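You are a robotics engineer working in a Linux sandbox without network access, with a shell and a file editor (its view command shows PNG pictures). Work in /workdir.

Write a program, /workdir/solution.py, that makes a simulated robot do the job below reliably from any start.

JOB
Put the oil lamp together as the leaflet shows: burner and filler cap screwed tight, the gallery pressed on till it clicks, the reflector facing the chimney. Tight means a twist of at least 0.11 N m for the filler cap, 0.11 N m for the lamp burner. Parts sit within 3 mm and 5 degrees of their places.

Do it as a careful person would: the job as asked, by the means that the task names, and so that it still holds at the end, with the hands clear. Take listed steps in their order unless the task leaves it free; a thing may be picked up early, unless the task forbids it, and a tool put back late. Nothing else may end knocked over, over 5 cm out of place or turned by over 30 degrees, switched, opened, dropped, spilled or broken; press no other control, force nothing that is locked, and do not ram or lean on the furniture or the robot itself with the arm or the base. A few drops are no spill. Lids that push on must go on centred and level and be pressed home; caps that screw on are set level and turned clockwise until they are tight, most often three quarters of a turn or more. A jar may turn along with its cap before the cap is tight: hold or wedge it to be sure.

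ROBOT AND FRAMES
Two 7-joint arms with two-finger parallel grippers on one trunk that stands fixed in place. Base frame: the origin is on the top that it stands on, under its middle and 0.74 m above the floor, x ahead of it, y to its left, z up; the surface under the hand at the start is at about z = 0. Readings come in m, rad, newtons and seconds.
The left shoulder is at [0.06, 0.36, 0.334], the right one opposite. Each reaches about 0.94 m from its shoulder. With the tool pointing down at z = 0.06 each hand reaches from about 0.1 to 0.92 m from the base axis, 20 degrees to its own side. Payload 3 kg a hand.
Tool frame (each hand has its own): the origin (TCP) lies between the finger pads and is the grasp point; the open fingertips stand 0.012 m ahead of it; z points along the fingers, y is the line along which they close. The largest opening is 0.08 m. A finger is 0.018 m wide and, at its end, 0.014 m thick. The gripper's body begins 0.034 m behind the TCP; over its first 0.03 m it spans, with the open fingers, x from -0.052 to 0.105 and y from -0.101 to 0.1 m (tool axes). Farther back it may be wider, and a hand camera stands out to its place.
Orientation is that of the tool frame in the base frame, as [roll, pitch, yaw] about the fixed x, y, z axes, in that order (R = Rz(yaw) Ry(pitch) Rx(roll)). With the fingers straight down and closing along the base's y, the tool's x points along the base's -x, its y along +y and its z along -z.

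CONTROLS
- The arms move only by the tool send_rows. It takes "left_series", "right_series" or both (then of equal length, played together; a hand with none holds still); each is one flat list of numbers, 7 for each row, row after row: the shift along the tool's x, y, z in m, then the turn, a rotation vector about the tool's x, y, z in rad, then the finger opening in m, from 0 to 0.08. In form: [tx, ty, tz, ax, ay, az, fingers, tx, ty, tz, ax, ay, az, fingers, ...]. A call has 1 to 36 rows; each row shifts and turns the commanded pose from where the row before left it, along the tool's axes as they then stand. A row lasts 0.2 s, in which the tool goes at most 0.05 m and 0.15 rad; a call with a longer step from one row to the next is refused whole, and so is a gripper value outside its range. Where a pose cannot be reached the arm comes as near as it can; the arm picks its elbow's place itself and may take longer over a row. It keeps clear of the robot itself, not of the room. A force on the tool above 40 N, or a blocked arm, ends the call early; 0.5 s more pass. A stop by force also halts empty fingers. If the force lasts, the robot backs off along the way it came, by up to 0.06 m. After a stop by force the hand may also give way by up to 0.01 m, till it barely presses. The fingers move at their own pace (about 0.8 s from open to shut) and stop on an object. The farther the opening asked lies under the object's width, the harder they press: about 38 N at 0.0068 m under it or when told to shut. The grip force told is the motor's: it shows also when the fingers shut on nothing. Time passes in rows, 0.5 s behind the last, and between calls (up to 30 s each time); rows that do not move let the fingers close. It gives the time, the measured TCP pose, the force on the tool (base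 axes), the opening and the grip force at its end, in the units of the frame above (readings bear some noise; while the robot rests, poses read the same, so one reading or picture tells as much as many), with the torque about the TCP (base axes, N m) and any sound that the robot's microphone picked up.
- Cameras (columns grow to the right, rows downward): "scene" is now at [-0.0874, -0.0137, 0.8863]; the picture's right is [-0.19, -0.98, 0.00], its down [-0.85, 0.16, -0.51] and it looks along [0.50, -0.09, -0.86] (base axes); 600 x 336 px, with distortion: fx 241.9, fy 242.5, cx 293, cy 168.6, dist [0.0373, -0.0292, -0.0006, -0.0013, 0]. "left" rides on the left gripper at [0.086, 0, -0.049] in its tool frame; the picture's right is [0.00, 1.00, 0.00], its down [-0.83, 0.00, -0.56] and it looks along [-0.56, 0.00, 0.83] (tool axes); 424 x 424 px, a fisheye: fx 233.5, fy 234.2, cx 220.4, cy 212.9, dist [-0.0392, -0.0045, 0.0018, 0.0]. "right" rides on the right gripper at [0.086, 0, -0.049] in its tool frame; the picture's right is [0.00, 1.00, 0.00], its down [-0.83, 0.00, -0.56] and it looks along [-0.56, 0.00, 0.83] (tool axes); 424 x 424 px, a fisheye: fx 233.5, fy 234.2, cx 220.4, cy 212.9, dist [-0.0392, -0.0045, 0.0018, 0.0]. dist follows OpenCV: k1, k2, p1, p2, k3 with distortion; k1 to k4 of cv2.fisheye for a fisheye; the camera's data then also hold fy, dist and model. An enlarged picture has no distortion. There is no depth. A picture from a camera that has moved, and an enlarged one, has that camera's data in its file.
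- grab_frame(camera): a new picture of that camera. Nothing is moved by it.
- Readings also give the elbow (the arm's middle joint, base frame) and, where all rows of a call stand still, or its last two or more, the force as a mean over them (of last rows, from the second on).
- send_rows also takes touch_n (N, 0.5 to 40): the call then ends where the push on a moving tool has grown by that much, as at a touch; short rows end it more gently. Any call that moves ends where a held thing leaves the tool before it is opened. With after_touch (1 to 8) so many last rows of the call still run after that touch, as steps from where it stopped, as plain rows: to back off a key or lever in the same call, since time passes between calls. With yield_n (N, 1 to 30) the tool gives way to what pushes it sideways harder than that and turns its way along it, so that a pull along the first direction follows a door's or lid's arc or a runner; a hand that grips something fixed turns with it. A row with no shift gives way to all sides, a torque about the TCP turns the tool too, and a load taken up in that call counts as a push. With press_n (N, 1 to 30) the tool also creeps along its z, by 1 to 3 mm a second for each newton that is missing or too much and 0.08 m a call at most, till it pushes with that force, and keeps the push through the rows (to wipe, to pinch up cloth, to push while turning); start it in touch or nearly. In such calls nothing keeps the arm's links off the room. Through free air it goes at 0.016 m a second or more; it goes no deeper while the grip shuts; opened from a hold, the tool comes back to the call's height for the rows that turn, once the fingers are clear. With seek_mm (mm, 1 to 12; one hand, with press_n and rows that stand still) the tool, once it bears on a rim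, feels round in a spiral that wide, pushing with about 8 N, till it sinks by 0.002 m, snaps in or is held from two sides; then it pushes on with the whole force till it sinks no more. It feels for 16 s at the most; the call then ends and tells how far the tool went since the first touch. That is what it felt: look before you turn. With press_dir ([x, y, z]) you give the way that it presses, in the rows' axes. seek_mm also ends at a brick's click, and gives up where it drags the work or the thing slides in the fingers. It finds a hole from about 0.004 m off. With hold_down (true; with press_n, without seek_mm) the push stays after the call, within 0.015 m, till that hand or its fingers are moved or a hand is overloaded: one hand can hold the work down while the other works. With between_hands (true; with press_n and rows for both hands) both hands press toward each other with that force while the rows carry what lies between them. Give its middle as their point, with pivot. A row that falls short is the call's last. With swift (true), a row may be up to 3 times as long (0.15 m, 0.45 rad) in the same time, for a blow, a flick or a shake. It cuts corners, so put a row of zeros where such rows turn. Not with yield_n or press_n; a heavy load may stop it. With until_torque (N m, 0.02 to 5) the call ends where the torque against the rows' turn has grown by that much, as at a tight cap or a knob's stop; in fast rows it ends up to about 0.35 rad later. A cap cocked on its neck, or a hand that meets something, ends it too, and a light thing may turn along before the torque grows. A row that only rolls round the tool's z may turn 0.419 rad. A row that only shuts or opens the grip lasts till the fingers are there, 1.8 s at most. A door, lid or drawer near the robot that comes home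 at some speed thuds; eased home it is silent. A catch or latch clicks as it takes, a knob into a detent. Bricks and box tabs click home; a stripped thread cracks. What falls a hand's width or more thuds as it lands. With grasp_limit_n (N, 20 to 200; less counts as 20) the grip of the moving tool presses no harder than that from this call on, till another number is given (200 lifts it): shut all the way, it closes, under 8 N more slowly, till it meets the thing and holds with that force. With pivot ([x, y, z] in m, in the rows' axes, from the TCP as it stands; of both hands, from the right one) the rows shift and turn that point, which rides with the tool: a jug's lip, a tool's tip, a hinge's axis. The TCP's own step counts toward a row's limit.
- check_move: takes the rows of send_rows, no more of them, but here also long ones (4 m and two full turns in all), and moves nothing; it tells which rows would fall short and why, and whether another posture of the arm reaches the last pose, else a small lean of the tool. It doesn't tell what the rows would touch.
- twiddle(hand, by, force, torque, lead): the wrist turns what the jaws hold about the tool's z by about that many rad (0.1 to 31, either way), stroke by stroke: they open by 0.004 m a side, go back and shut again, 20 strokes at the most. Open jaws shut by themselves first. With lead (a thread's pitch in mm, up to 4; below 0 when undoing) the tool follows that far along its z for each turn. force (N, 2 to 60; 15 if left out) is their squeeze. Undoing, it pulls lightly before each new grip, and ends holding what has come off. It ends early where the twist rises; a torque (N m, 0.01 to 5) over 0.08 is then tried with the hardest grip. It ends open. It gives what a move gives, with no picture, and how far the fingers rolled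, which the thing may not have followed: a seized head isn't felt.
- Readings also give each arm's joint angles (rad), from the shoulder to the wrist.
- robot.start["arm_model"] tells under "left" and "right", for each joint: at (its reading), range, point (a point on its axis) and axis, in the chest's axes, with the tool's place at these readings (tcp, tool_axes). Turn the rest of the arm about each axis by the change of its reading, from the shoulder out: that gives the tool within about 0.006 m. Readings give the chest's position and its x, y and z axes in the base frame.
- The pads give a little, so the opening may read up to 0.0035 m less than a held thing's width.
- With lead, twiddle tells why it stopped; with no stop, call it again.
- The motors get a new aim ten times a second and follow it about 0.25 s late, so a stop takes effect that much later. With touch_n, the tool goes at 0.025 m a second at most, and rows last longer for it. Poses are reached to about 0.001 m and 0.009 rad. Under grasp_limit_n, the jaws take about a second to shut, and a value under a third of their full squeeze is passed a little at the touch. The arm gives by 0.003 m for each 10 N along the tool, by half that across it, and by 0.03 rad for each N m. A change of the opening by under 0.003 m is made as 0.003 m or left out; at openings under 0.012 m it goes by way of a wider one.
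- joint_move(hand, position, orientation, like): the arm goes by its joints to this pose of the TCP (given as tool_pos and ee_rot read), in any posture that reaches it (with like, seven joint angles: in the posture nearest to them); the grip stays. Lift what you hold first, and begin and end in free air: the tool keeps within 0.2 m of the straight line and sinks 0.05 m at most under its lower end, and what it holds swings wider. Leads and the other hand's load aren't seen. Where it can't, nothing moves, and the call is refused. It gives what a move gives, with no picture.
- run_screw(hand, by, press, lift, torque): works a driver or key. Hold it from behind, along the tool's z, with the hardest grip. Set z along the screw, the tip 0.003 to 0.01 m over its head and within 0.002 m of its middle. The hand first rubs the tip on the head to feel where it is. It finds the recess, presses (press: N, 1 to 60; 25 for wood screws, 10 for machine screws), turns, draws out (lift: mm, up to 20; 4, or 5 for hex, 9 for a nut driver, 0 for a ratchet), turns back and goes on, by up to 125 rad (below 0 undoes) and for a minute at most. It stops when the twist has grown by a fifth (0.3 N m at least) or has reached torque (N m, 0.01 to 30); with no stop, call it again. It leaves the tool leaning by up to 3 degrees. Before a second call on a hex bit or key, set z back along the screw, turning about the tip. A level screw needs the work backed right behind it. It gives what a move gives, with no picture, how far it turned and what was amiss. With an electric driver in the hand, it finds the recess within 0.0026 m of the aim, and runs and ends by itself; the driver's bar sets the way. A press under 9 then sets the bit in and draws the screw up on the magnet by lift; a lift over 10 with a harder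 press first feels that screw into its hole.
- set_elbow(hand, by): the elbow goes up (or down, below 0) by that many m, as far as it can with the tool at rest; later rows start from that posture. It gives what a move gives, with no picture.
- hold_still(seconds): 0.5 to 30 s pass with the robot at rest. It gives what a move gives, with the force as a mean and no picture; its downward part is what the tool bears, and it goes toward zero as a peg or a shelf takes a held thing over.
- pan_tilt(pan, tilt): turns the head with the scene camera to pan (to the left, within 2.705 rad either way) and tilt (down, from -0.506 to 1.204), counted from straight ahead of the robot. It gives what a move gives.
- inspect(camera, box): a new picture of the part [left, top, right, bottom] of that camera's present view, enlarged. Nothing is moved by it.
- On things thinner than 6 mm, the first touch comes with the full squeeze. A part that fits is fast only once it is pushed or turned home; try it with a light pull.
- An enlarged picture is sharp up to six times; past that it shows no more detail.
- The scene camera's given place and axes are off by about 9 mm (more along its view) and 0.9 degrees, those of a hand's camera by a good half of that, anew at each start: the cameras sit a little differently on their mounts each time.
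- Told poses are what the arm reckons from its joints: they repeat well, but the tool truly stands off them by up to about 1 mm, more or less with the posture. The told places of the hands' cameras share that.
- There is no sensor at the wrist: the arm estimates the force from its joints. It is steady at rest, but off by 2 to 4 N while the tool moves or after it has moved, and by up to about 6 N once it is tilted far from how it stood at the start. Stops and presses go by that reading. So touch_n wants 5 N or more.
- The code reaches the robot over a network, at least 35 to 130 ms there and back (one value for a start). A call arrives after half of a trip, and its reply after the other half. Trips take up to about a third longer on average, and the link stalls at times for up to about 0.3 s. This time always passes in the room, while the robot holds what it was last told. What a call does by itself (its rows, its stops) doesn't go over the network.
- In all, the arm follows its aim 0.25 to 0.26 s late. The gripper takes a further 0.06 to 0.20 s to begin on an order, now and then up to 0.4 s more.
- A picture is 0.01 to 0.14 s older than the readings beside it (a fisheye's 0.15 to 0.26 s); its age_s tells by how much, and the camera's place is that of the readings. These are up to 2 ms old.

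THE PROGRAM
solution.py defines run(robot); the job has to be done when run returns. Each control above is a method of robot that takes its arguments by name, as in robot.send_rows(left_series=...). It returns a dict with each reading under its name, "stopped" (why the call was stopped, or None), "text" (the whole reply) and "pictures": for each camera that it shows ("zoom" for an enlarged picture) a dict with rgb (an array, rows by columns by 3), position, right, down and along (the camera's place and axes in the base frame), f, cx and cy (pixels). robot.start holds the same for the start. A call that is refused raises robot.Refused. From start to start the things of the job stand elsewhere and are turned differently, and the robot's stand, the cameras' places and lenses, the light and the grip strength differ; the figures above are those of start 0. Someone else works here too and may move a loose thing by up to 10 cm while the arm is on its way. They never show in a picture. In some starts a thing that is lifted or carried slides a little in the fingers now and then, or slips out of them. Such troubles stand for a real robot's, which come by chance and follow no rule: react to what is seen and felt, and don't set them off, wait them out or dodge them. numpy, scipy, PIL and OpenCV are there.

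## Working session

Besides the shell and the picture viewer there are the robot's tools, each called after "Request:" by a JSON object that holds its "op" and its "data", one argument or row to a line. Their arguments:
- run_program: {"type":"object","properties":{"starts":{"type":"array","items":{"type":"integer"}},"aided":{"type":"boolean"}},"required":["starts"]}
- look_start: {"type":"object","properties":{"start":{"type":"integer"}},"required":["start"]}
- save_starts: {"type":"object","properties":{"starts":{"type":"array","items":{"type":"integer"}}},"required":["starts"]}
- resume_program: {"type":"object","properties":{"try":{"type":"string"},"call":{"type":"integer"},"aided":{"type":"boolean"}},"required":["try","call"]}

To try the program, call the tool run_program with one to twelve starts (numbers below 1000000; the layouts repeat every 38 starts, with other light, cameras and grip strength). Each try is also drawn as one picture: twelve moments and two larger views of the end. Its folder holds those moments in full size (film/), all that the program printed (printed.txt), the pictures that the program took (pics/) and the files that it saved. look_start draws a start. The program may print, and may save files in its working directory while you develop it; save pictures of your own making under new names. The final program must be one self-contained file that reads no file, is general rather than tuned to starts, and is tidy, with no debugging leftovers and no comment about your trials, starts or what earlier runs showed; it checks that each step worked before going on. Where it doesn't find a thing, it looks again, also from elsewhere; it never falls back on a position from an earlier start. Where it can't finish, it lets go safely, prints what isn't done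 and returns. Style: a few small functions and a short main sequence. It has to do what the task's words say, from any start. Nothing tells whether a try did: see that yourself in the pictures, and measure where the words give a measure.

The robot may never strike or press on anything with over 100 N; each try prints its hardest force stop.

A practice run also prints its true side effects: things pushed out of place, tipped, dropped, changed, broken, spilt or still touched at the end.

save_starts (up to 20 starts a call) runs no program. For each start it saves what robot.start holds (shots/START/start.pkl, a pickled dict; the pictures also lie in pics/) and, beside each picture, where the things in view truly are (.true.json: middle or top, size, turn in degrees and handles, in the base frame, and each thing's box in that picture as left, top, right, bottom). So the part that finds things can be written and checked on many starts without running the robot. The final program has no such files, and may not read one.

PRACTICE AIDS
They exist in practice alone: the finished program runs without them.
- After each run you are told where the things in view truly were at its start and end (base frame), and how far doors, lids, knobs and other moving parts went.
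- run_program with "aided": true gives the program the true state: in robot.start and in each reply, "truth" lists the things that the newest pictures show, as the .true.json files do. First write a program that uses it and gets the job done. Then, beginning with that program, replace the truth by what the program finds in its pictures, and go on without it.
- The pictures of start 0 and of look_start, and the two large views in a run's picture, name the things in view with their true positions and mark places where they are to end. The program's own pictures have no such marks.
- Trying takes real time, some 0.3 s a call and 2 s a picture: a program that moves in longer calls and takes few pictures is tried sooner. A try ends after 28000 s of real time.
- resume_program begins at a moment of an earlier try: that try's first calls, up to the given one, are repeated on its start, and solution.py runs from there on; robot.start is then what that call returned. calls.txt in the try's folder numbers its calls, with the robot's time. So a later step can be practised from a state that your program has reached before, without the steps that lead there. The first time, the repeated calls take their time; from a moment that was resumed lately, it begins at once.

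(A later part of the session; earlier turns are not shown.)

Request:
{"op": "run_program", "data": {
  "starts": [7],
  "aided": true
}}

```text
start 7: the program ran to its end; ended at 0 s after 5 calls; force stops 0; side effects: none; picture: runs/004_start7/film.png
truly, at the start (base frame, m): oil lamp font middle [0.348, -0.101, 0.056], turned -144.0 degrees; filler sieve middle [0.179, 0.011, 0.011], turned -109.0 degrees; round wick middle [0.374, 0.22, 0.045], turned -90.0 degrees; flame spreader middle [0.238, 0.239, 0.014], turned 103.0 degrees; glass chimney middle [0.245, -0.428, 0.075], turned 94.0 degrees; lamp reflector middle [0.359, -0.389, 0.097], turned -58.0 degrees; filler cap middle [0.464, 0.161, 0.013], turned 142.0 degrees; lamp burner middle [0.252, 0.313, 0.022], turned 111.0 degrees; chimney gallery middle [0.159, -0.15, 0.013], turned -111.0 degrees; slotted block middle [0.362, -0.387, 0.018], turned -58.0 degrees; lamp leaflet middle [0.635, -0.134, 0.133], turned -92.0 degrees; lamp parts rack middle [0.374, 0.15, 0.008], turned -90.0 degrees
truly, at the end (base frame, m): oil lamp font middle [0.348, -0.101, 0.056], turned -144.0 degrees; filler sieve middle [0.179, 0.011, 0.011], turned -109.0 degrees; round wick middle [0.374, 0.22, 0.045], turned -90.0 degrees; flame spreader middle [0.238, 0.239, 0.014], turned 103.0 degrees; glass chimney middle [0.245, -0.428, 0.075], turned 94.0 degrees; lamp reflector middle [0.359, -0.389, 0.097], turned -58.0 degrees; filler cap middle [0.464, 0.161, 0.013], turned 142.0 degrees; lamp burner middle [0.252, 0.313, 0.022], turned 111.0 degrees; chimney gallery middle [0.159, -0.15, 0.013], turned -111.0 degrees; slotted block middle [0.362, -0.387, 0.018], turned -58.0 degrees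; lamp leaflet middle [0.635, -0.134, 0.133], turned -92.0 degrees; lamp parts rack middle [0.374, 0.15, 0.008], turned -90.0 degrees
[{'name': 'oil lamp font', 'centre': [0.348, -0.101, 0.056], 'size': [0.179, 0.174, 0.112], 'yaw': -144.0, 'tilt': 0, 'foot_top_z': [0.0, 0.112]}, {'name': 'filler sieve', 'centre': [0.179, 0.011, 0.011], 'size': [0.022, 0.022, 0.022], 'yaw': -109.0, 'tilt': 0, 'foot_top_z': [0.0, 0.022]}, {'name': 'round wick', 'centre': [0.374, 0.22, 0.045], 'size': [0.019, 0.019, 0.082], 'yaw': -90.0, 'tilt': 0, 'foot_top_z': [0.004, 0.086]}, {'name': 'flame spreader', 'centre': [0.238, 0.239, 0.014], 'size': [0.018, 0.018, 0.028], 'yaw': 103.0, 'tilt': 0, 'foot_top_z': [0.0, 0.028]}, {'name': 'glass chimney', 'centre': [0.245, -0.428, 0.075], 'size': [0.07, 0.067, 0.15], 'yaw': 94.0, 'tilt': 0, 'foot_top_z': [0.0, 0.15]}, {'name': 'lamp reflector', 'centre': [0.359, -0.389, 0.097], 'size': [0.1, 0.009, 0.185], 'yaw': -58.0, 'tilt': 1, 'foot_top_z': [0.004, 0.189]}, {'name': 'filler cap', 'centre': [0.464, 0.161, 0.013], 'size': [0.032, 0.032, 0.026], 'yaw': 142.0, 'tilt': 0, 'foot_top_z': [0.0, 0.026]}, {'name': 'lamp burner', 'centre': [0.252, 0.313, 0.022], 'size': [0.046, 0.046, 0.044], 'yaw': 111.0, 'tilt': 0, 'foot_top_z': [0.0, 0.044]}, {'name': 'chimney gallery', 'centre': [0.159, -0.15, 0.013], 'size': [0.058, 0.058, 0.026], 'yaw': -111.0, 'tilt': 0, 'foot_top_z': [0.0, 0.026]}, {'name': 'slotted block', 'centre': [0.362, -0.387, 0.018], 'size': [0.09, 0.07, 0.036], 'yaw': -58.0, 'tilt': 0, 'foot_top_z': [0.0, 0.036]}, {'name': 'lamp leaflet', 'centre': [0.635, -0.134, 0.133], 'size': [0.42, 0.193, 0.265], 'yaw': -92.0, 'tilt': 0, 'foot_top_z': [0.0, 0.265]}, {'name': 'lamp parts rack', 'centre': [0.374, 0.15, 0.008], 'size': [0.19, 0.06, 0.016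], 'yaw': -90.0, 'tilt': 0, 'foot_top_z': [0.0, 0.016]}]
3.37 times; it has an f, cx and cy of its own
{'position': array([-0.0942, -0.0015,  0.8792]), 'right': array([-0.0233, -0.9997,  0.    ]), 'down': array([-0.9074,  0.0211, -0.4197]), 'along': array([ 0.4196, -0.0098, -0.9077]), 'f': 906.2, 'cx': 182.8, 'cy': 487.3, 'age_s': 0.021, 'rgb': (332, 600, 3)}
{'position': array([-0.0942, -0.0015,  0.8792]), 'right': array([-0.0233, -0.9997,  0.    ]), 'down': array([-0.9074,  0.0211, -0.4197]), 'along': array([ 0.4196, -0.0098, -0.9077]), 'f': 1996.0, 'cx': 137.1, 'cy': -121.5, 'age_s': 0.021, 'rgb': (332, 600, 3)}
['Refused', '_answer', '_n', 'start']
```

```bash
cd /workdir; ls -R runs/004_start7; cat runs/004_start7/calls.txt
```

```text
runs/004_start7:
calls.txt
film
film.png
pics
printed.txt
solution.py

runs/004_start7/film:
00_0s.png
01_0s.png
02_0s.png
03_0s.png
04_0s.png
05_0s.png
06_0s.png
07_0s.png
08_0s.png
09_0s.png
10_0s.png
11_0s.png

runs/004_start7/pics:
000_left.json
000_left.png
000_right.json
000_right.png
000_scene.json
000_scene.png
001_zoom.json
001_zoom.png
002_zoom.json
002_zoom.png
003_zoom.json
003_zoom.png
004_zoom.json
004_zoom.png
005_zoom.json
005_zoom.png
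1 0.1 s inspect
2 0.1 s inspect
3 0.1 s inspect
4 0.2 s inspect
5 0.2 s inspect
```

View /workdir/runs/004_start7/film.png

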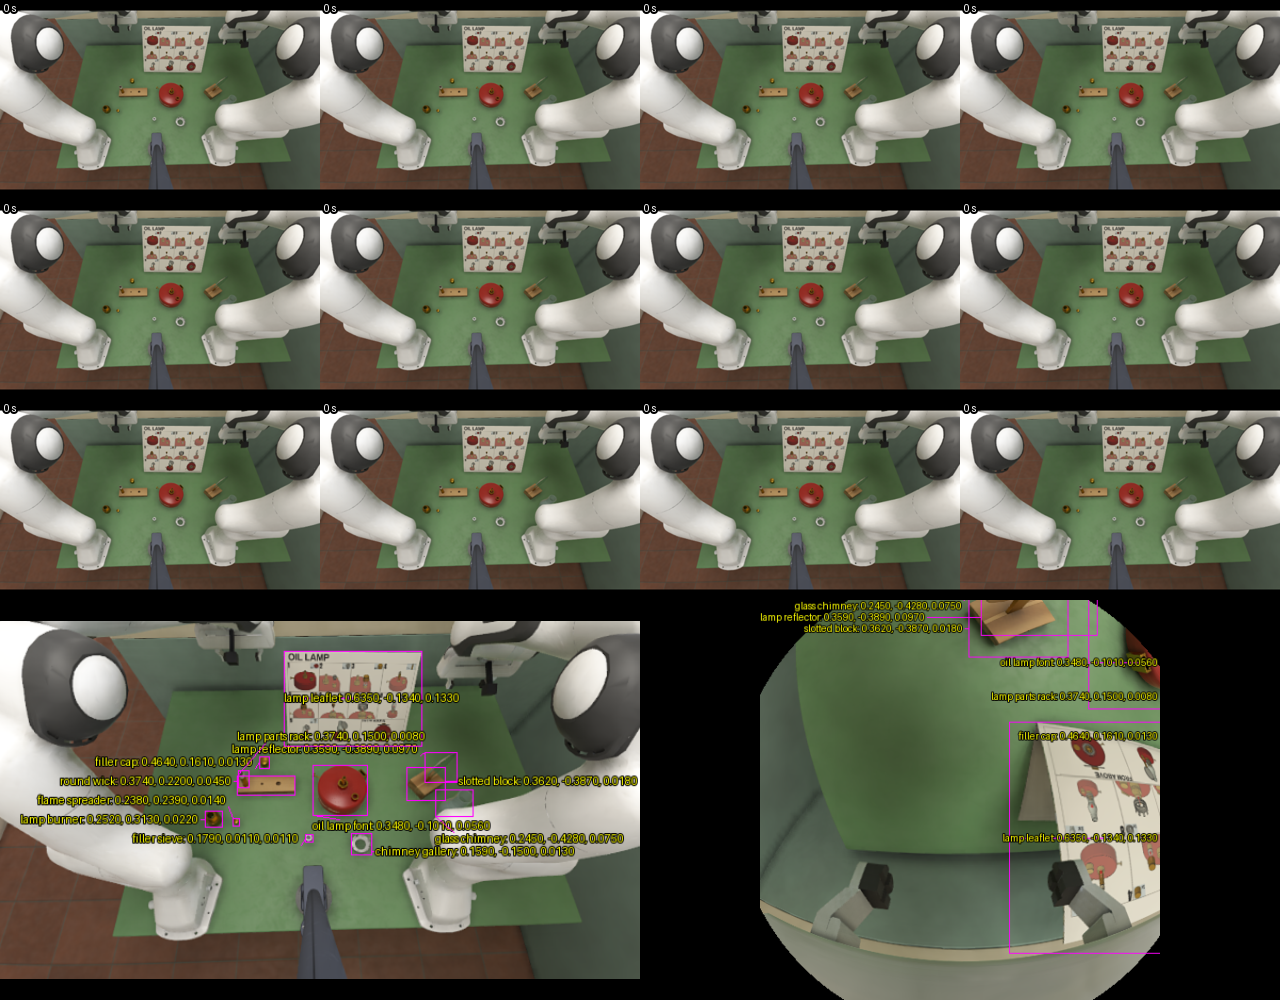

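```bash
cd /workdir; python3 -c "
import cv2,numpy as np
L=[cv2.imread(f'runs/004_start7/pics/00{i}_zoom.png') for i in range(1,6)]
print([l.shape for l in L])
cv2.imwrite('pics/a.png',cv2.resize(L[0],None,fx=2.5,fy=2.5,interpolation=cv2.INTER_CUBIC))
cv2.imwrite('pics/b.png',np.vstack([np.hstack(L[1:3]),np.hstack(L[3:5])]))
"
```

```text
[(332, 600, 3), (332, 600, 3), (332, 600, 3), (332, 600, 3), (332, 600, 3)]
```

View /workdir/pics/a.png

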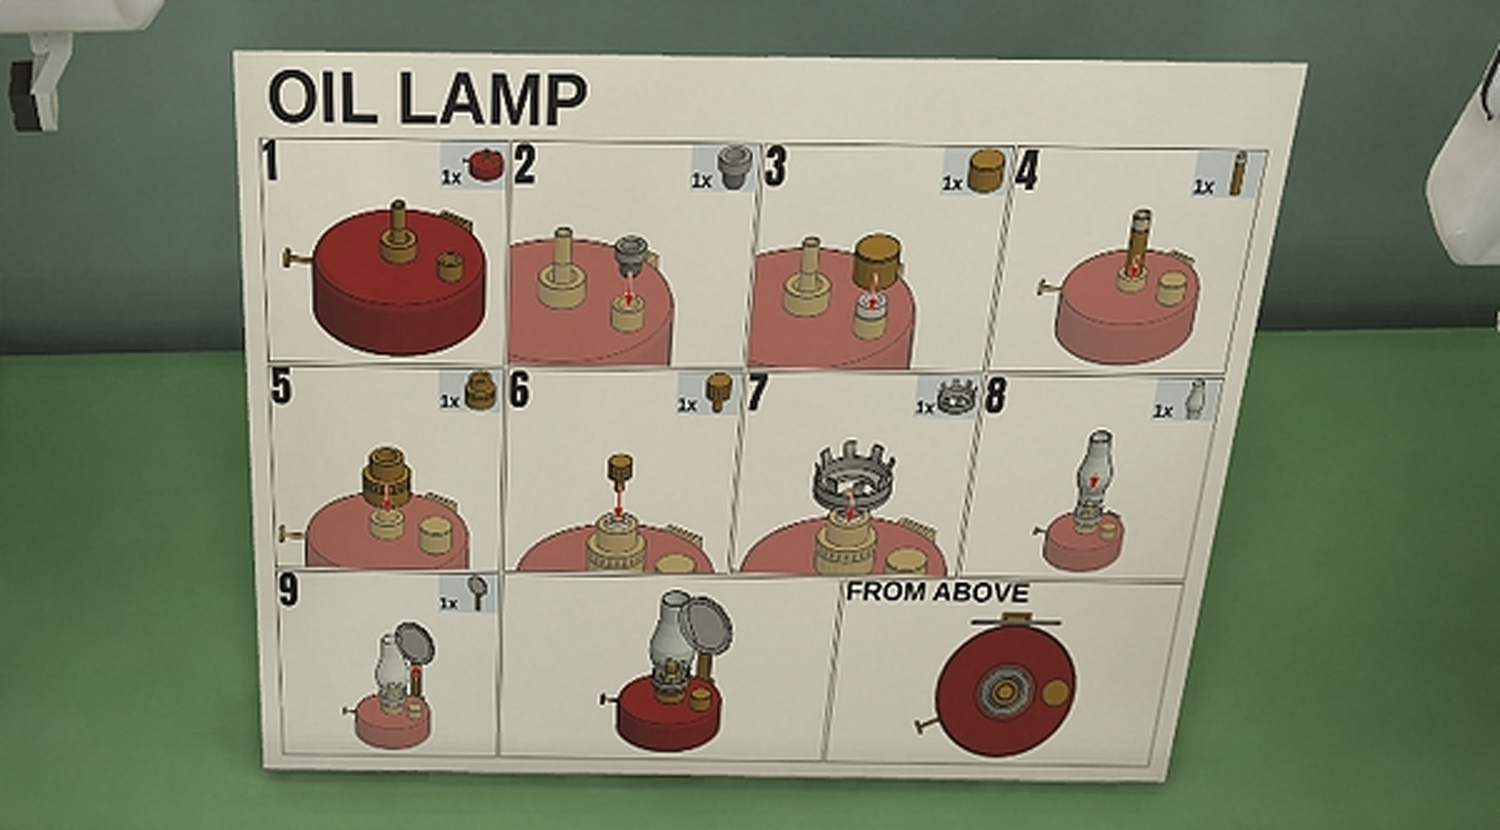

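View /workdir/pics/b.png

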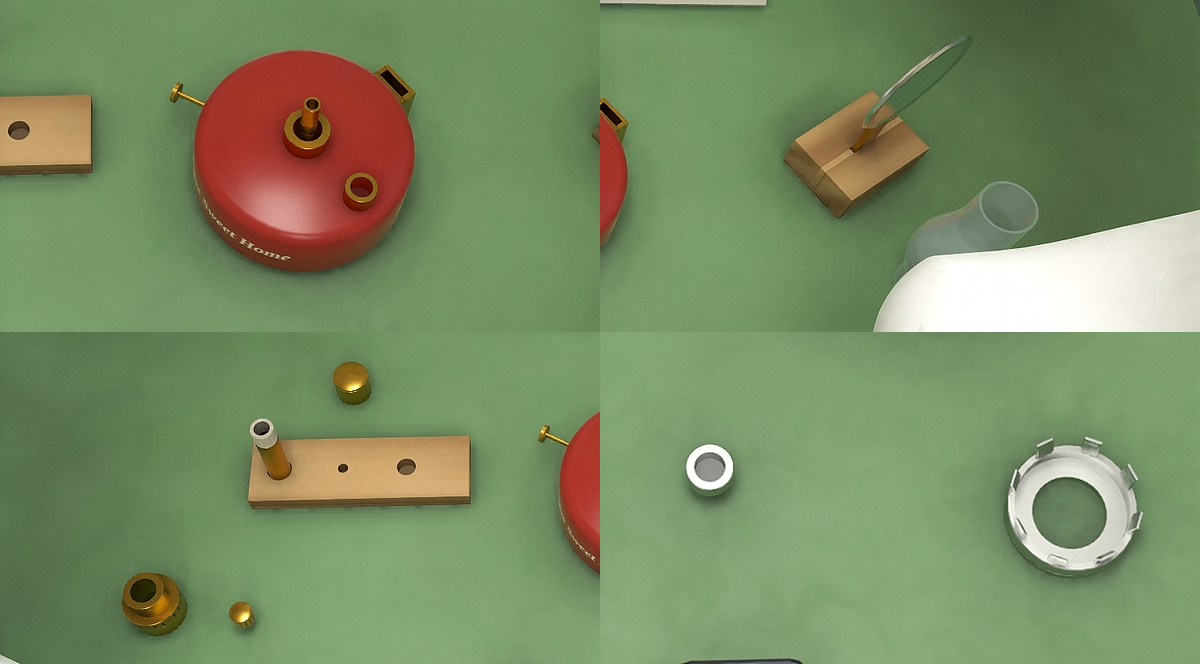

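```bash
cd /workdir; cat > solution.py <<'EOF'
import numpy as np, cv2
def run(robot):
    for b in ([262,35,330,72],[325,35,393,72],[262,62,330,99],[325,62,393,99],[262,85,330,122],[325,85,393,122]):
        r=robot.inspect(camera='scene',box=b); print(r['text'])
    r=robot.inspect(camera='scene',box=[300,140,340,162]); print(r['text'])
    r=robot.inspect(camera='left',box=[180,20,250,90]); print(r['text'])
    print({k:(v if k!='rgb' else v.shape) for k,v in r['pictures']['zoom'].items()})
    r=robot.inspect(camera='left',box=[0,0,424,424]); print(r['text'])
    print({k:(v if k!='rgb' else v.shape) for k,v in r['pictures']['zoom'].items()})
    r=robot.inspect(camera='left',box=[200,20,230,50]); print(r['text'])
    print({k:(v if k!='rgb' else v.shape) for k,v in r['pictures']['zoom'].items()})
    r=robot.inspect(camera='left',box=[150,250,290,390]); print(r['text'])
    print({k:(v if k!='rgb' else v.shape) for k,v in r['pictures']['zoom'].items()})
    print({k:(v if k!='rgb' else v.shape) for k,v in robot.start['pictures']['left'].items()})
    print(r.keys())
EOF
```

```text
(no output)
```

Request:
{"op": "run_program", "data": {
  "starts": [7]
}}

```text
start 7: the program ran to its end; ended at 1 s after 11 calls; force stops 0; side effects: none; picture: runs/005_start7/film.png
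truly, at the start (base frame, m): oil lamp font middle [0.348, -0.101, 0.056], turned -144.0 degrees; filler sieve middle [0.179, 0.011, 0.011], turned -109.0 degrees; round wick middle [0.374, 0.22, 0.045], turned -90.0 degrees; flame spreader middle [0.238, 0.239, 0.014], turned 103.0 degrees; glass chimney middle [0.245, -0.428, 0.075], turned 94.0 degrees; lamp reflector middle [0.359, -0.389, 0.097], turned -58.0 degrees; filler cap middle [0.464, 0.161, 0.013], turned 142.0 degrees; lamp burner middle [0.252, 0.313, 0.022], turned 111.0 degrees; chimney gallery middle [0.159, -0.15, 0.013], turned -111.0 degrees; slotted block middle [0.362, -0.387, 0.018], turned -58.0 degrees; lamp leaflet middle [0.635, -0.134, 0.133], turned -92.0 degrees; lamp parts rack middle [0.374, 0.15, 0.008], turned -90.0 degrees
truly, at the end (base frame, m): oil lamp font middle [0.348, -0.101, 0.056], turned -144.0 degrees; filler sieve middle [0.179, 0.011, 0.011], turned -109.0 degrees; round wick middle [0.374, 0.22, 0.045], turned -90.0 degrees; flame spreader middle [0.238, 0.239, 0.014], turned 103.0 degrees; glass chimney middle [0.245, -0.428, 0.075], turned 94.0 degrees; lamp reflector middle [0.359, -0.389, 0.097], turned -58.0 degrees; filler cap middle [0.464, 0.161, 0.013], turned 142.0 degrees; lamp burner middle [0.252, 0.313, 0.022], turned 111.0 degrees; chimney gallery middle [0.159, -0.15, 0.013], turned -111.0 degrees; slotted block middle [0.362, -0.387, 0.018], turned -58.0 degrees; lamp leaflet middle [0.635, -0.134, 0.133], turned -92.0 degrees; lamp parts rack middle [0.374, 0.15, 0.008], turned -90.0 degrees
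8.87 times; it has an f, cx and cy of its own
8.88 times; it has an f, cx and cy of its own
8.85 times; it has an f, cx and cy of its own
8.88 times; it has an f, cx and cy of its own
8.83 times; it has an f, cx and cy of its own
8.87 times; it has an f, cx and cy of its own
15.02 times; it has an f, cx and cy of its own
3.19 times; it has an f, cx and cy of its own
{'position': array([0.539 , 0.1878, 0.3552]), 'right': array([ 2.e-04,  1.e+00, -4.e-04]), 'down': array([8.268e-01, 1.000e-04, 5.626e-01]), 'along': array([ 5.626e-01, -5.000e-04, -8.268e-01]), 'f': 743.7, 'cx': 236.6, 'cy': 860.7, 'age_s': 0.195, 'rgb': (424, 424, 3)}
0.42 times; it has an f, cx and cy of its own
{'position': array([0.539 , 0.1878, 0.3552]), 'right': array([ 2.e-04,  1.e+00, -4.e-04]), 'down': array([8.268e-01, 1.000e-04, 5.626e-01]), 'along': array([ 5.626e-01, -4.000e-04, -8.268e-01]), 'f': 98.9, 'cx': 211.8, 'cy': 211.8, 'age_s': 0.178, 'rgb': (424, 424, 3)}
6.44 times; it has an f, cx and cy of its own
{'position': array([0.539 , 0.1878, 0.3551]), 'right': array([ 3.e-04,  1.e+00, -4.e-04]), 'down': array([8.267e-01, 1.000e-04, 5.626e-01]), 'along': array([ 5.626e-01, -4.000e-04, -8.267e-01]), 'f': 1504.1, 'cx': 260.3, 'cy': 1717.4, 'age_s': 0.185, 'rgb': (424, 424, 3)}
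2.08 times; it has an f, cx and cy of its own
{'position': array([0.539 , 0.1878, 0.3551]), 'right': array([ 2.e-04,  1.e+00, -4.e-04]), 'down': array([8.267e-01, 1.000e-04, 5.626e-01]), 'along': array([ 5.626e-01, -4.000e-04, -8.267e-01]), 'f': 485.1, 'cx': 213.0, 'cy': -77.7, 'age_s': 0.178, 'rgb': (424, 424, 3)}
{'position': array([0.539 , 0.1878, 0.3551]), 'right': array([ 3.e-04,  1.e+00, -3.e-04]), 'down': array([ 0.8267, -0.    ,  0.5626]), 'along': array([ 5.626e-01, -4.000e-04, -8.267e-01]), 'f': 233.5, 'cx': 220.4, 'cy': 212.9, 'fy': 234.2, 'dist': array([-0.0392, -0.0045,  0.0018,  0.    ]), 'model': 'fisheye', 'age_s': 0.194, 'rgb': (424, 424, 3)}
dict_keys(['stopped', 'text', '2.08 times; it has an f, cx and cy of its own', 'pictures'])
```

View /workdir/pics/m12.png

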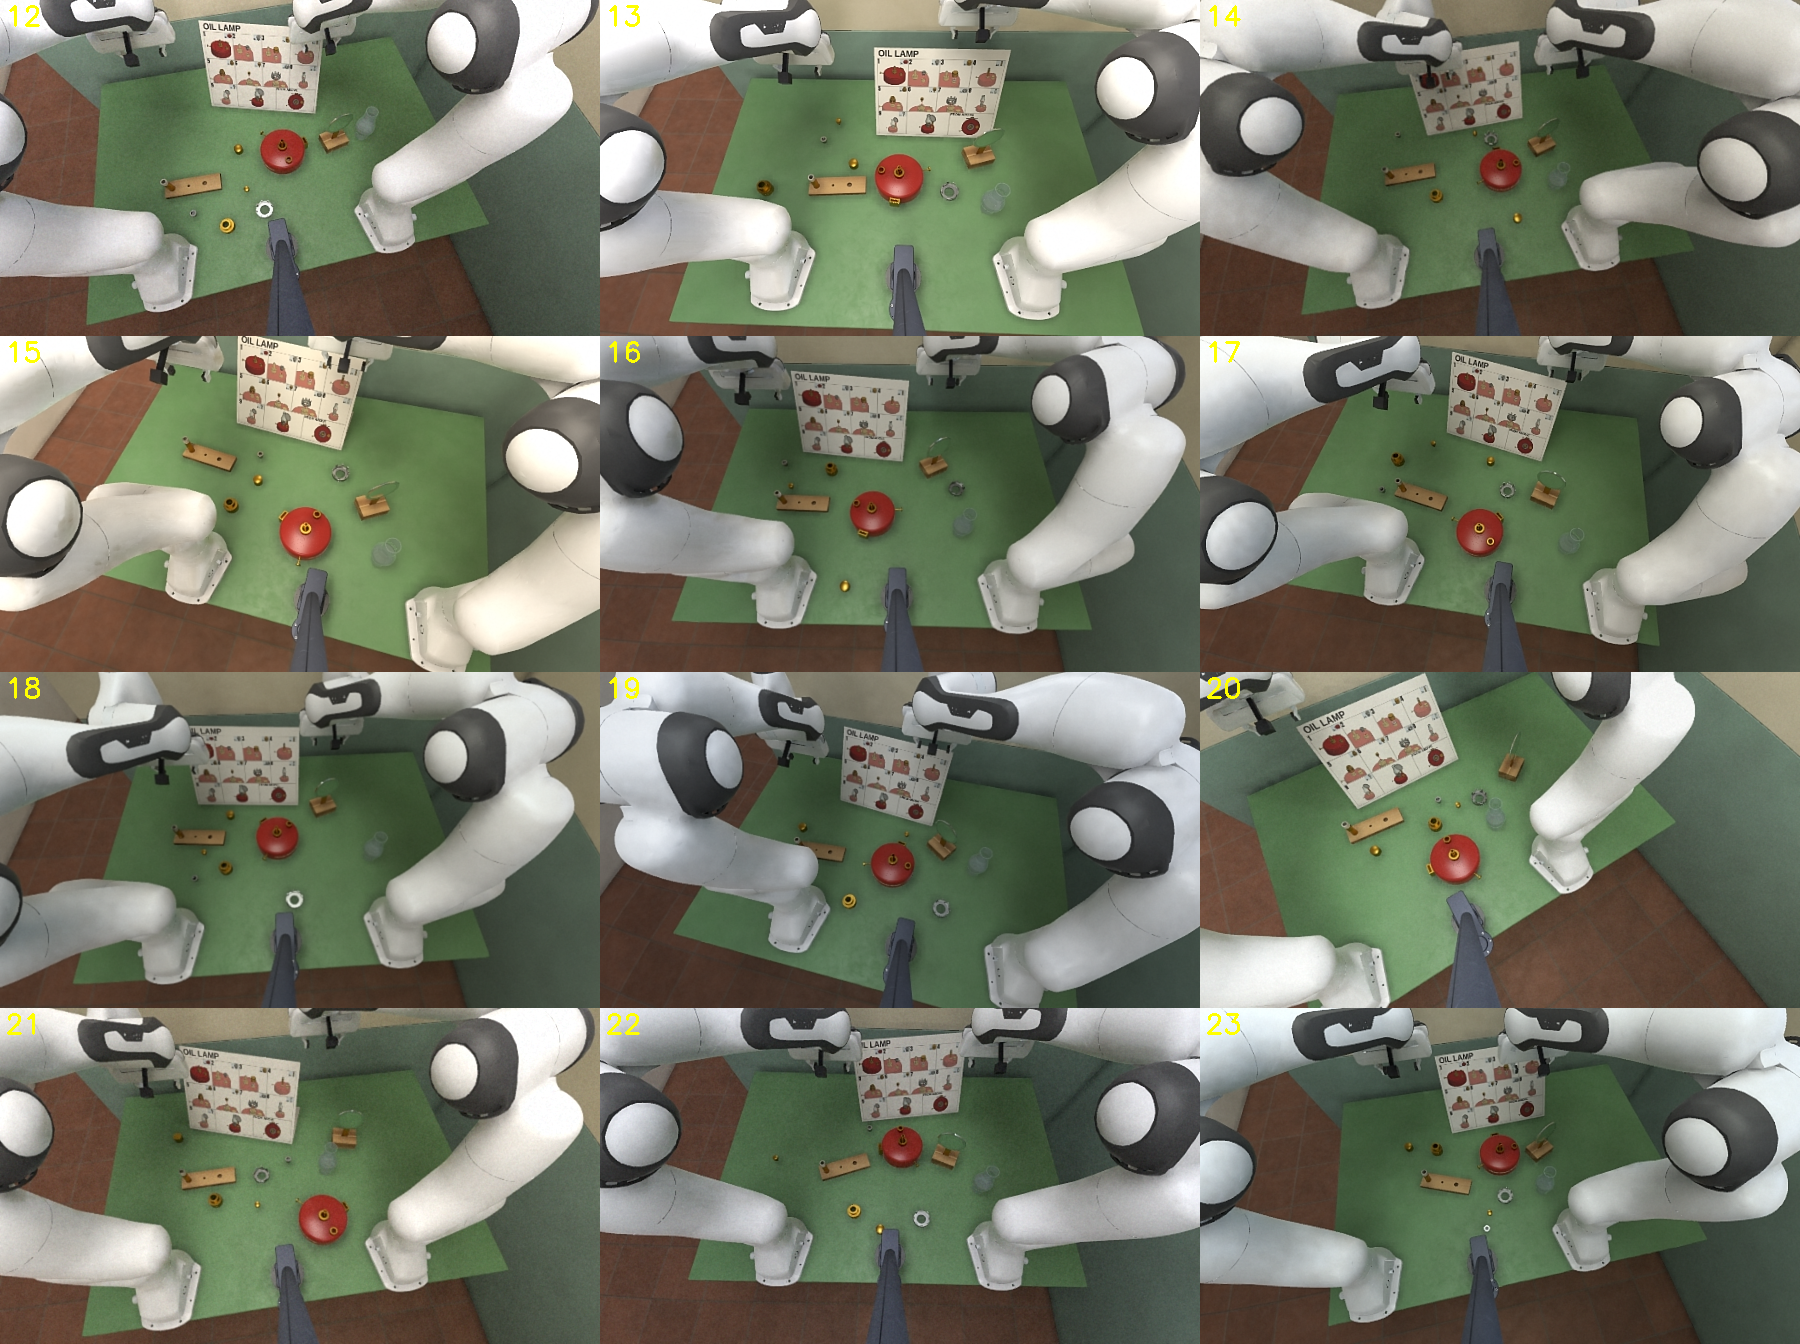

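View /workdir/pics/m24.png

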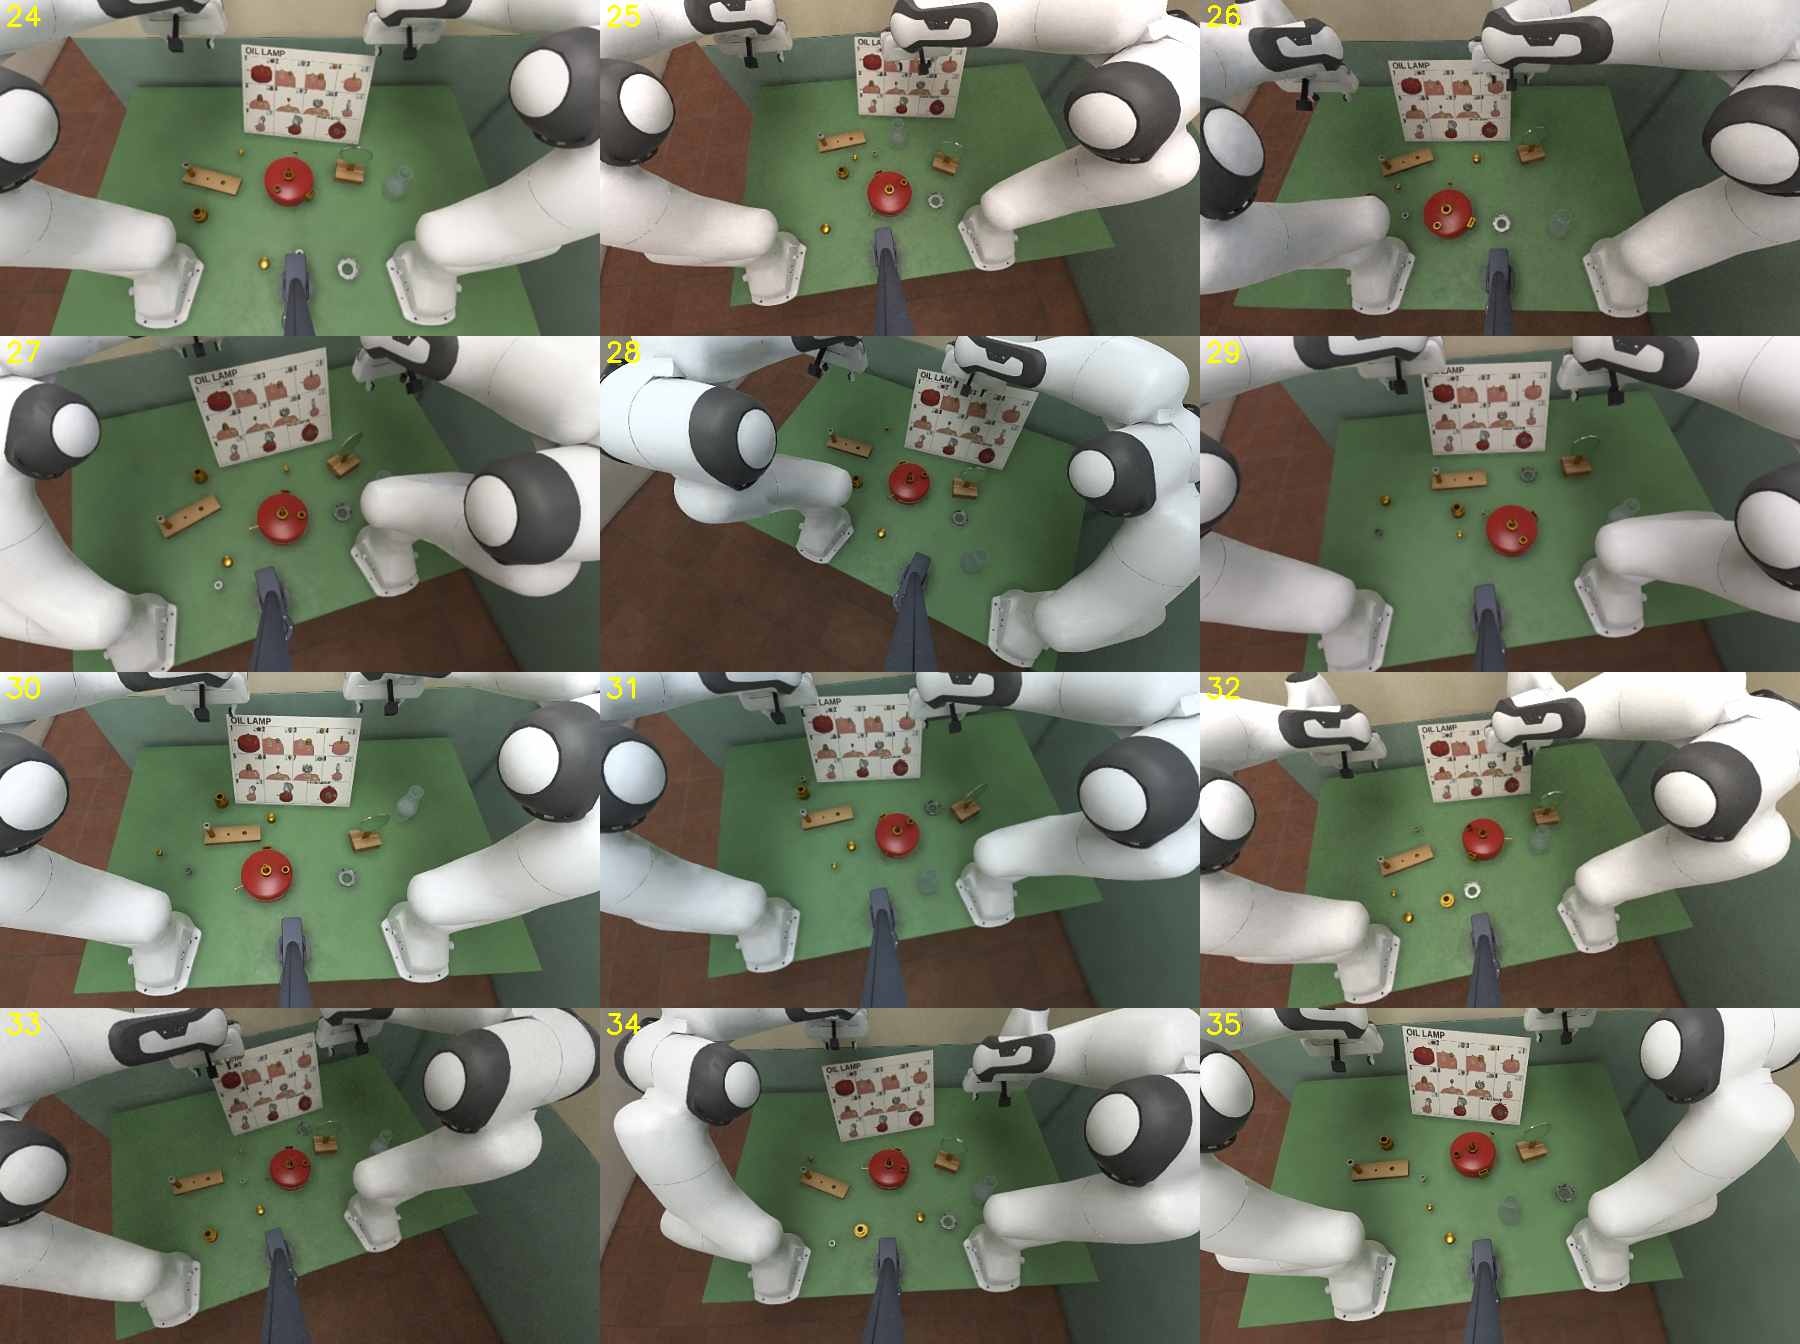

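```bash
cd /workdir; python3 -c "
import cv2,numpy as np
L=[cv2.imread(f'runs/005_start7/pics/00{i}_zoom.png') for i in range(1,7)]
m=np.vstack([np.hstack(L[0:2]),np.hstack(L[2:4]),np.hstack(L[4:6])])
cv2.imwrite('pics/b.png',cv2.resize(m,None,fx=1.4,fy=1.4,interpolation=cv2.INTER_CUBIC))
"
python3 - <<'EOF'
import re,collections,numpy as np,json
P=collections.defaultdict(dict)
for s in range(38):
    for c in ['scene','left','right']:
        for t in json.load(open(f'/workdir/shots/{s}/pics/000_{c}.true.json'))['things']:
            P[t['name']][s]=t
for n,d in P.items():
    a=np.array([t['centre'] for t in d.values()]); y=[t['yaw'] for t in d.values()]
    print(n,len(d),a.min(0),a.max(0),min(y),max(y),set(tuple(t['size']) for t in d.values()),set(t['tilt'] for t in d.values()))
for n in P:
    if n in('lamp leaflet','lamp parts rack','slotted block'):continue
    print(n,[(s,tuple(t['centre'][:2])) for s,t in P[n].items() if t['centre'][0]<0.15 or t['centre'][0]>0.5])
print([(s,t['centre'][:2],t['yaw']) for s,t in P['oil lamp font'].items()])
EOF
```

```text
oil lamp font 38 [ 0.167 -0.143  0.056] [0.402 0.17  0.056] -170.0 175.0 {(0.179, 0.174, 0.112)} {0}
filler sieve 36 [ 0.063 -0.107  0.009] [0.584 0.489 0.011] -170.0 166.0 {(0.022, 0.022, 0.022)} {0, 73}
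round wick 38 [0.261 0.114 0.045] [0.516 0.539 0.045] -120.0 -68.0 {(0.019, 0.019, 0.082)} {0}
flame spreader 36 [ 0.141 -0.162  0.014] [0.543 0.45  0.014] -174.0 173.0 {(0.018, 0.018, 0.028)} {0}
glass chimney 38 [ 0.042 -0.487  0.075] [ 0.439 -0.092  0.075] -174.0 155.0 {(0.07, 0.067, 0.15)} {0}
lamp reflector 38 [ 0.304 -0.414  0.097] [ 0.515 -0.048  0.097] -126.0 -54.0 {(0.1, 0.009, 0.185)} {1}
filler cap 38 [ 0.031 -0.176  0.013] [0.602 0.496 0.013] -171.0 178.0 {(0.032, 0.032, 0.026)} {0}
lamp burner 38 [ 0.043 -0.054  0.022] [0.525 0.471 0.022] -178.0 170.0 {(0.046, 0.046, 0.044)} {0}
chimney gallery 38 [ 0.049 -0.383  0.013] [0.486 0.05  0.013] -136.0 175.0 {(0.058, 0.058, 0.026)} {0}
lamp parts rack 34 [0.266 0.044 0.008] [0.507 0.469 0.008] -112.0 -68.0 {(0.19, 0.06, 0.016)} {0}
lamp leaflet 38 [ 0.561 -0.178  0.133] [0.676 0.21  0.133] -108.0 -80.0 {(0.42, 0.193, 0.265)} {0}
slotted block 36 [ 0.306 -0.412  0.018] [ 0.518 -0.047  0.018] -126.0 -54.0 {(0.09, 0.07, 0.036)} {0}
oil lamp font []
filler sieve [(2, (0.118, 0.233)), (3, (0.145, 0.255)), (10, (0.063, 0.198)), (11, (0.076, 0.22)), (14, (0.538, 0.312)), (16, (0.506, 0.461)), (22, (0.507, 0.096)), (23, (0.112, -0.036)), (27, (0.085, 0.139)), (31, (0.584, 0.228)), (34, (0.083, 0.192)), (36, (0.503, 0.316))]
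round wick [(1, (0.516, 0.267))]
flame spreader [(9, (0.141, 0.058)), (13, (0.543, 0.251)), (17, (0.529, 0.351)), (28, (0.539, 0.361))]
glass chimney [(1, (0.124, -0.193)), (8, (0.042, -0.138)), (28, (0.136, -0.153)), (31, (0.077, -0.161))]
lamp reflector [(18, (0.515, -0.177))]
filler cap [(2, (0.602, 0.159)), (6, (0.131, -0.094)), (10, (0.094, 0.063)), (11, (0.128, 0.201)), (14, (0.113, -0.118)), (16, (0.031, 0.168)), (21, (0.565, 0.359)), (22, (0.09, 0.035)), (23, (0.512, 0.216)), (24, (0.065, 0.09)), (25, (0.117, 0.2)), (27, (0.146, 0.102)), (28, (0.101, 0.169)), (32, (0.126, 0.237)), (35, (0.106, 0.1))]
lamp burner [(3, (0.043, 0.128)), (12, (0.109, 0.16)), (19, (0.103, 0.207)), (30, (0.525, 0.239)), (31, (0.518, 0.231)), (33, (0.143, 0.214)), (34, (0.121, 0.093))]
chimney gallery [(5, (0.086, -0.157)), (12, (0.137, 0.032)), (18, (0.135, -0.035)), (22, (0.132, -0.11)), (24, (0.049, -0.151)), (34, (0.143, -0.224))]
[(0, [0.204, -0.143], -4.0), (1, [0.296, 0.017], 103.0), (2, [0.355, -0.108], -160.0), (3, [0.3, 0.0], -129.0), (4, [0.327, -0.04], -90.0), (5, [0.283, -0.012], -65.0), (6, [0.289, -0.029], -90.0), (7, [0.348, -0.101], -144.0), (8, [0.287, 0.102], 14.0), (9, [0.351, -0.09], -86.0), (10, [0.36, -0.055], 175.0), (11, [0.178, -0.105], -80.0), (12, [0.34, -0.078], -170.0), (13, [0.298, 0.01], 82.0), (14, [0.309, -0.077], -88.0), (15, [0.182, 0.072], -24.0), (16, [0.273, 0.084], 72.0), (17, [0.19, 0.099], -132.0), (18, [0.369, 0.028], -54.0), (19, [0.277, 0.099], -100.0), (20, [0.181, -0.049], -5.0), (21, [0.167, -0.141], -160.0), (22, [0.402, -0.033], 8.0), (23, [0.398, -0.133], -89.0), (24, [0.324, 0.007], 143.0), (25, [0.212, -0.027], -70.0), (26, [0.207, 0.157], 156.0), (27, [0.232, -0.088], -112.0), (28, [0.322, 0.17], -49.0), (29, [0.257, -0.108], -155.0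), (30, [0.23, 0.081], -90.0), (31, [0.269, -0.086], -63.0), (32, [0.352, -0.063], 52.0), (33, [0.305, -0.124], -105.0), (34, [0.368, -0.011], -116.0), (35, [0.388, -0.008], 109.0), (36, [0.196, 0.099], 106.0), (37, [0.265, 0.033], 58.0)]
```

View /workdir/pics/b.png

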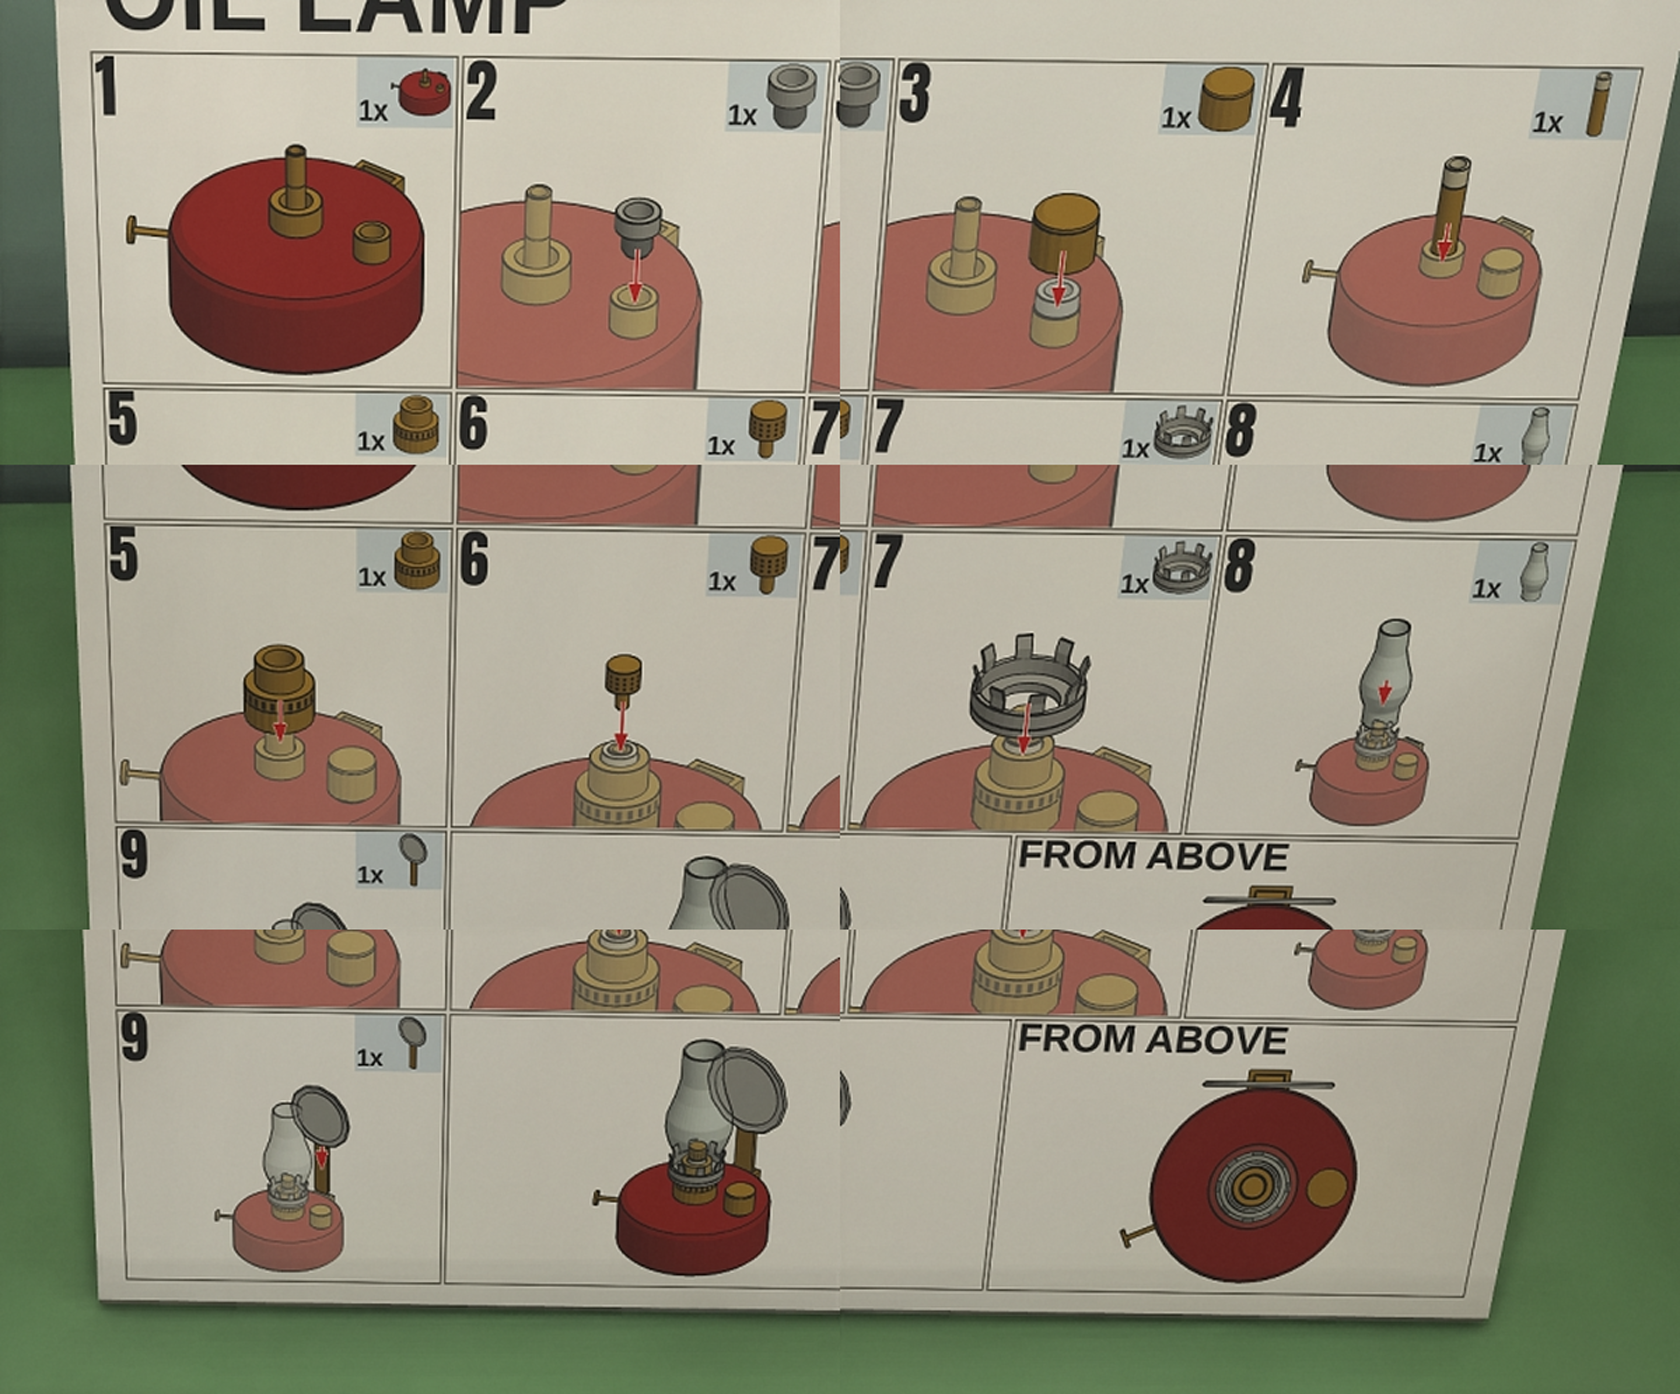

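```bash
cd /workdir; python3 - <<'EOF'
import json,pickle,numpy as np
from scipy.spatial.transform import Rotation as Ro
np.set_printoptions(precision=4,suppress=True,linewidth=150)
A=[]
for s in range(38):
    d=pickle.load(open(f'shots/{s}/start.pkl','rb'))
    T={}
    for c in ['scene','left','right']:
        for t in json.load(open(f'shots/{s}/pics/000_{c}.true.json'))['things']: T[t['name']]=t
    miss=[n for n in ['filler sieve','flame spreader'] if n not in T]
    til=[(n,t['centre'],t['tilt'],t['yaw']) for n,t in T.items() if t['tilt']>1]
    if miss or til: print(s,miss,til)
    for h in ['left','right']:
        R=Ro.from_euler('xyz',d[h+'_ee_rot']).as_matrix(); p=d['pictures'][h]
        A.append(np.r_[R.T@(p['position']-d[h+'_tool_pos']),R.T@p['along'],p['f'],p['cx'],p['cy'],d['pictures']['scene']['f']])
    r=T['lamp reflector']; 
    if 'slotted block' in T:
        b=T['slotted block']; y=np.radians(b['yaw']); dv=np.subtract(r['centre'],b['centre'])[:2]
        A[-1]=A[-1]
        print(round(float(dv@[-np.sin(y),np.cos(y)]),4),end=' ')
A=np.array(A);print();print(A.mean(0));print(A.std(0));print(A.min(0));print(A.max(0))
EOF
```

```text
-0.0031 -0.0031 3 ['flame spreader'] []
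-0.0032 -0.0036 -0.0041 -0.003 -0.0036 -0.0032 -0.0031 -0.003 -0.0031 -0.0032 -0.0032 -0.0031 -0.0036 -0.0032 -0.0032 19 ['filler sieve'] []
-0.0028 -0.0028 -0.0031 -0.0032 23 ['flame spreader'] []
-0.0031 24 ['filler sieve'] []
-0.0031 -0.0022 -0.0032 -0.0032 -0.0032 -0.003 -0.0031 -0.0032 -0.004 -0.0039 -0.0022 -0.0031 -0.0031 37 [] [('filler sieve', [0.269, 0.297, 0.009], 73, -52.0)]
-0.004 
[  0.0861   0.0001  -0.0487  -0.5625  -0.0001   0.8268 233.5    220.4    212.9    260.5158]
[ 0.0007  0.0006  0.0006  0.0008  0.0011  0.0005  0.      0.      0.     16.4731]
[  0.0846  -0.0014  -0.0497  -0.5643  -0.0028   0.8256 233.5    220.4    212.9    241.5   ]
[  0.0874   0.0012  -0.0478  -0.5608   0.0024   0.8279 233.5    220.4    212.9    288.4   ]
```

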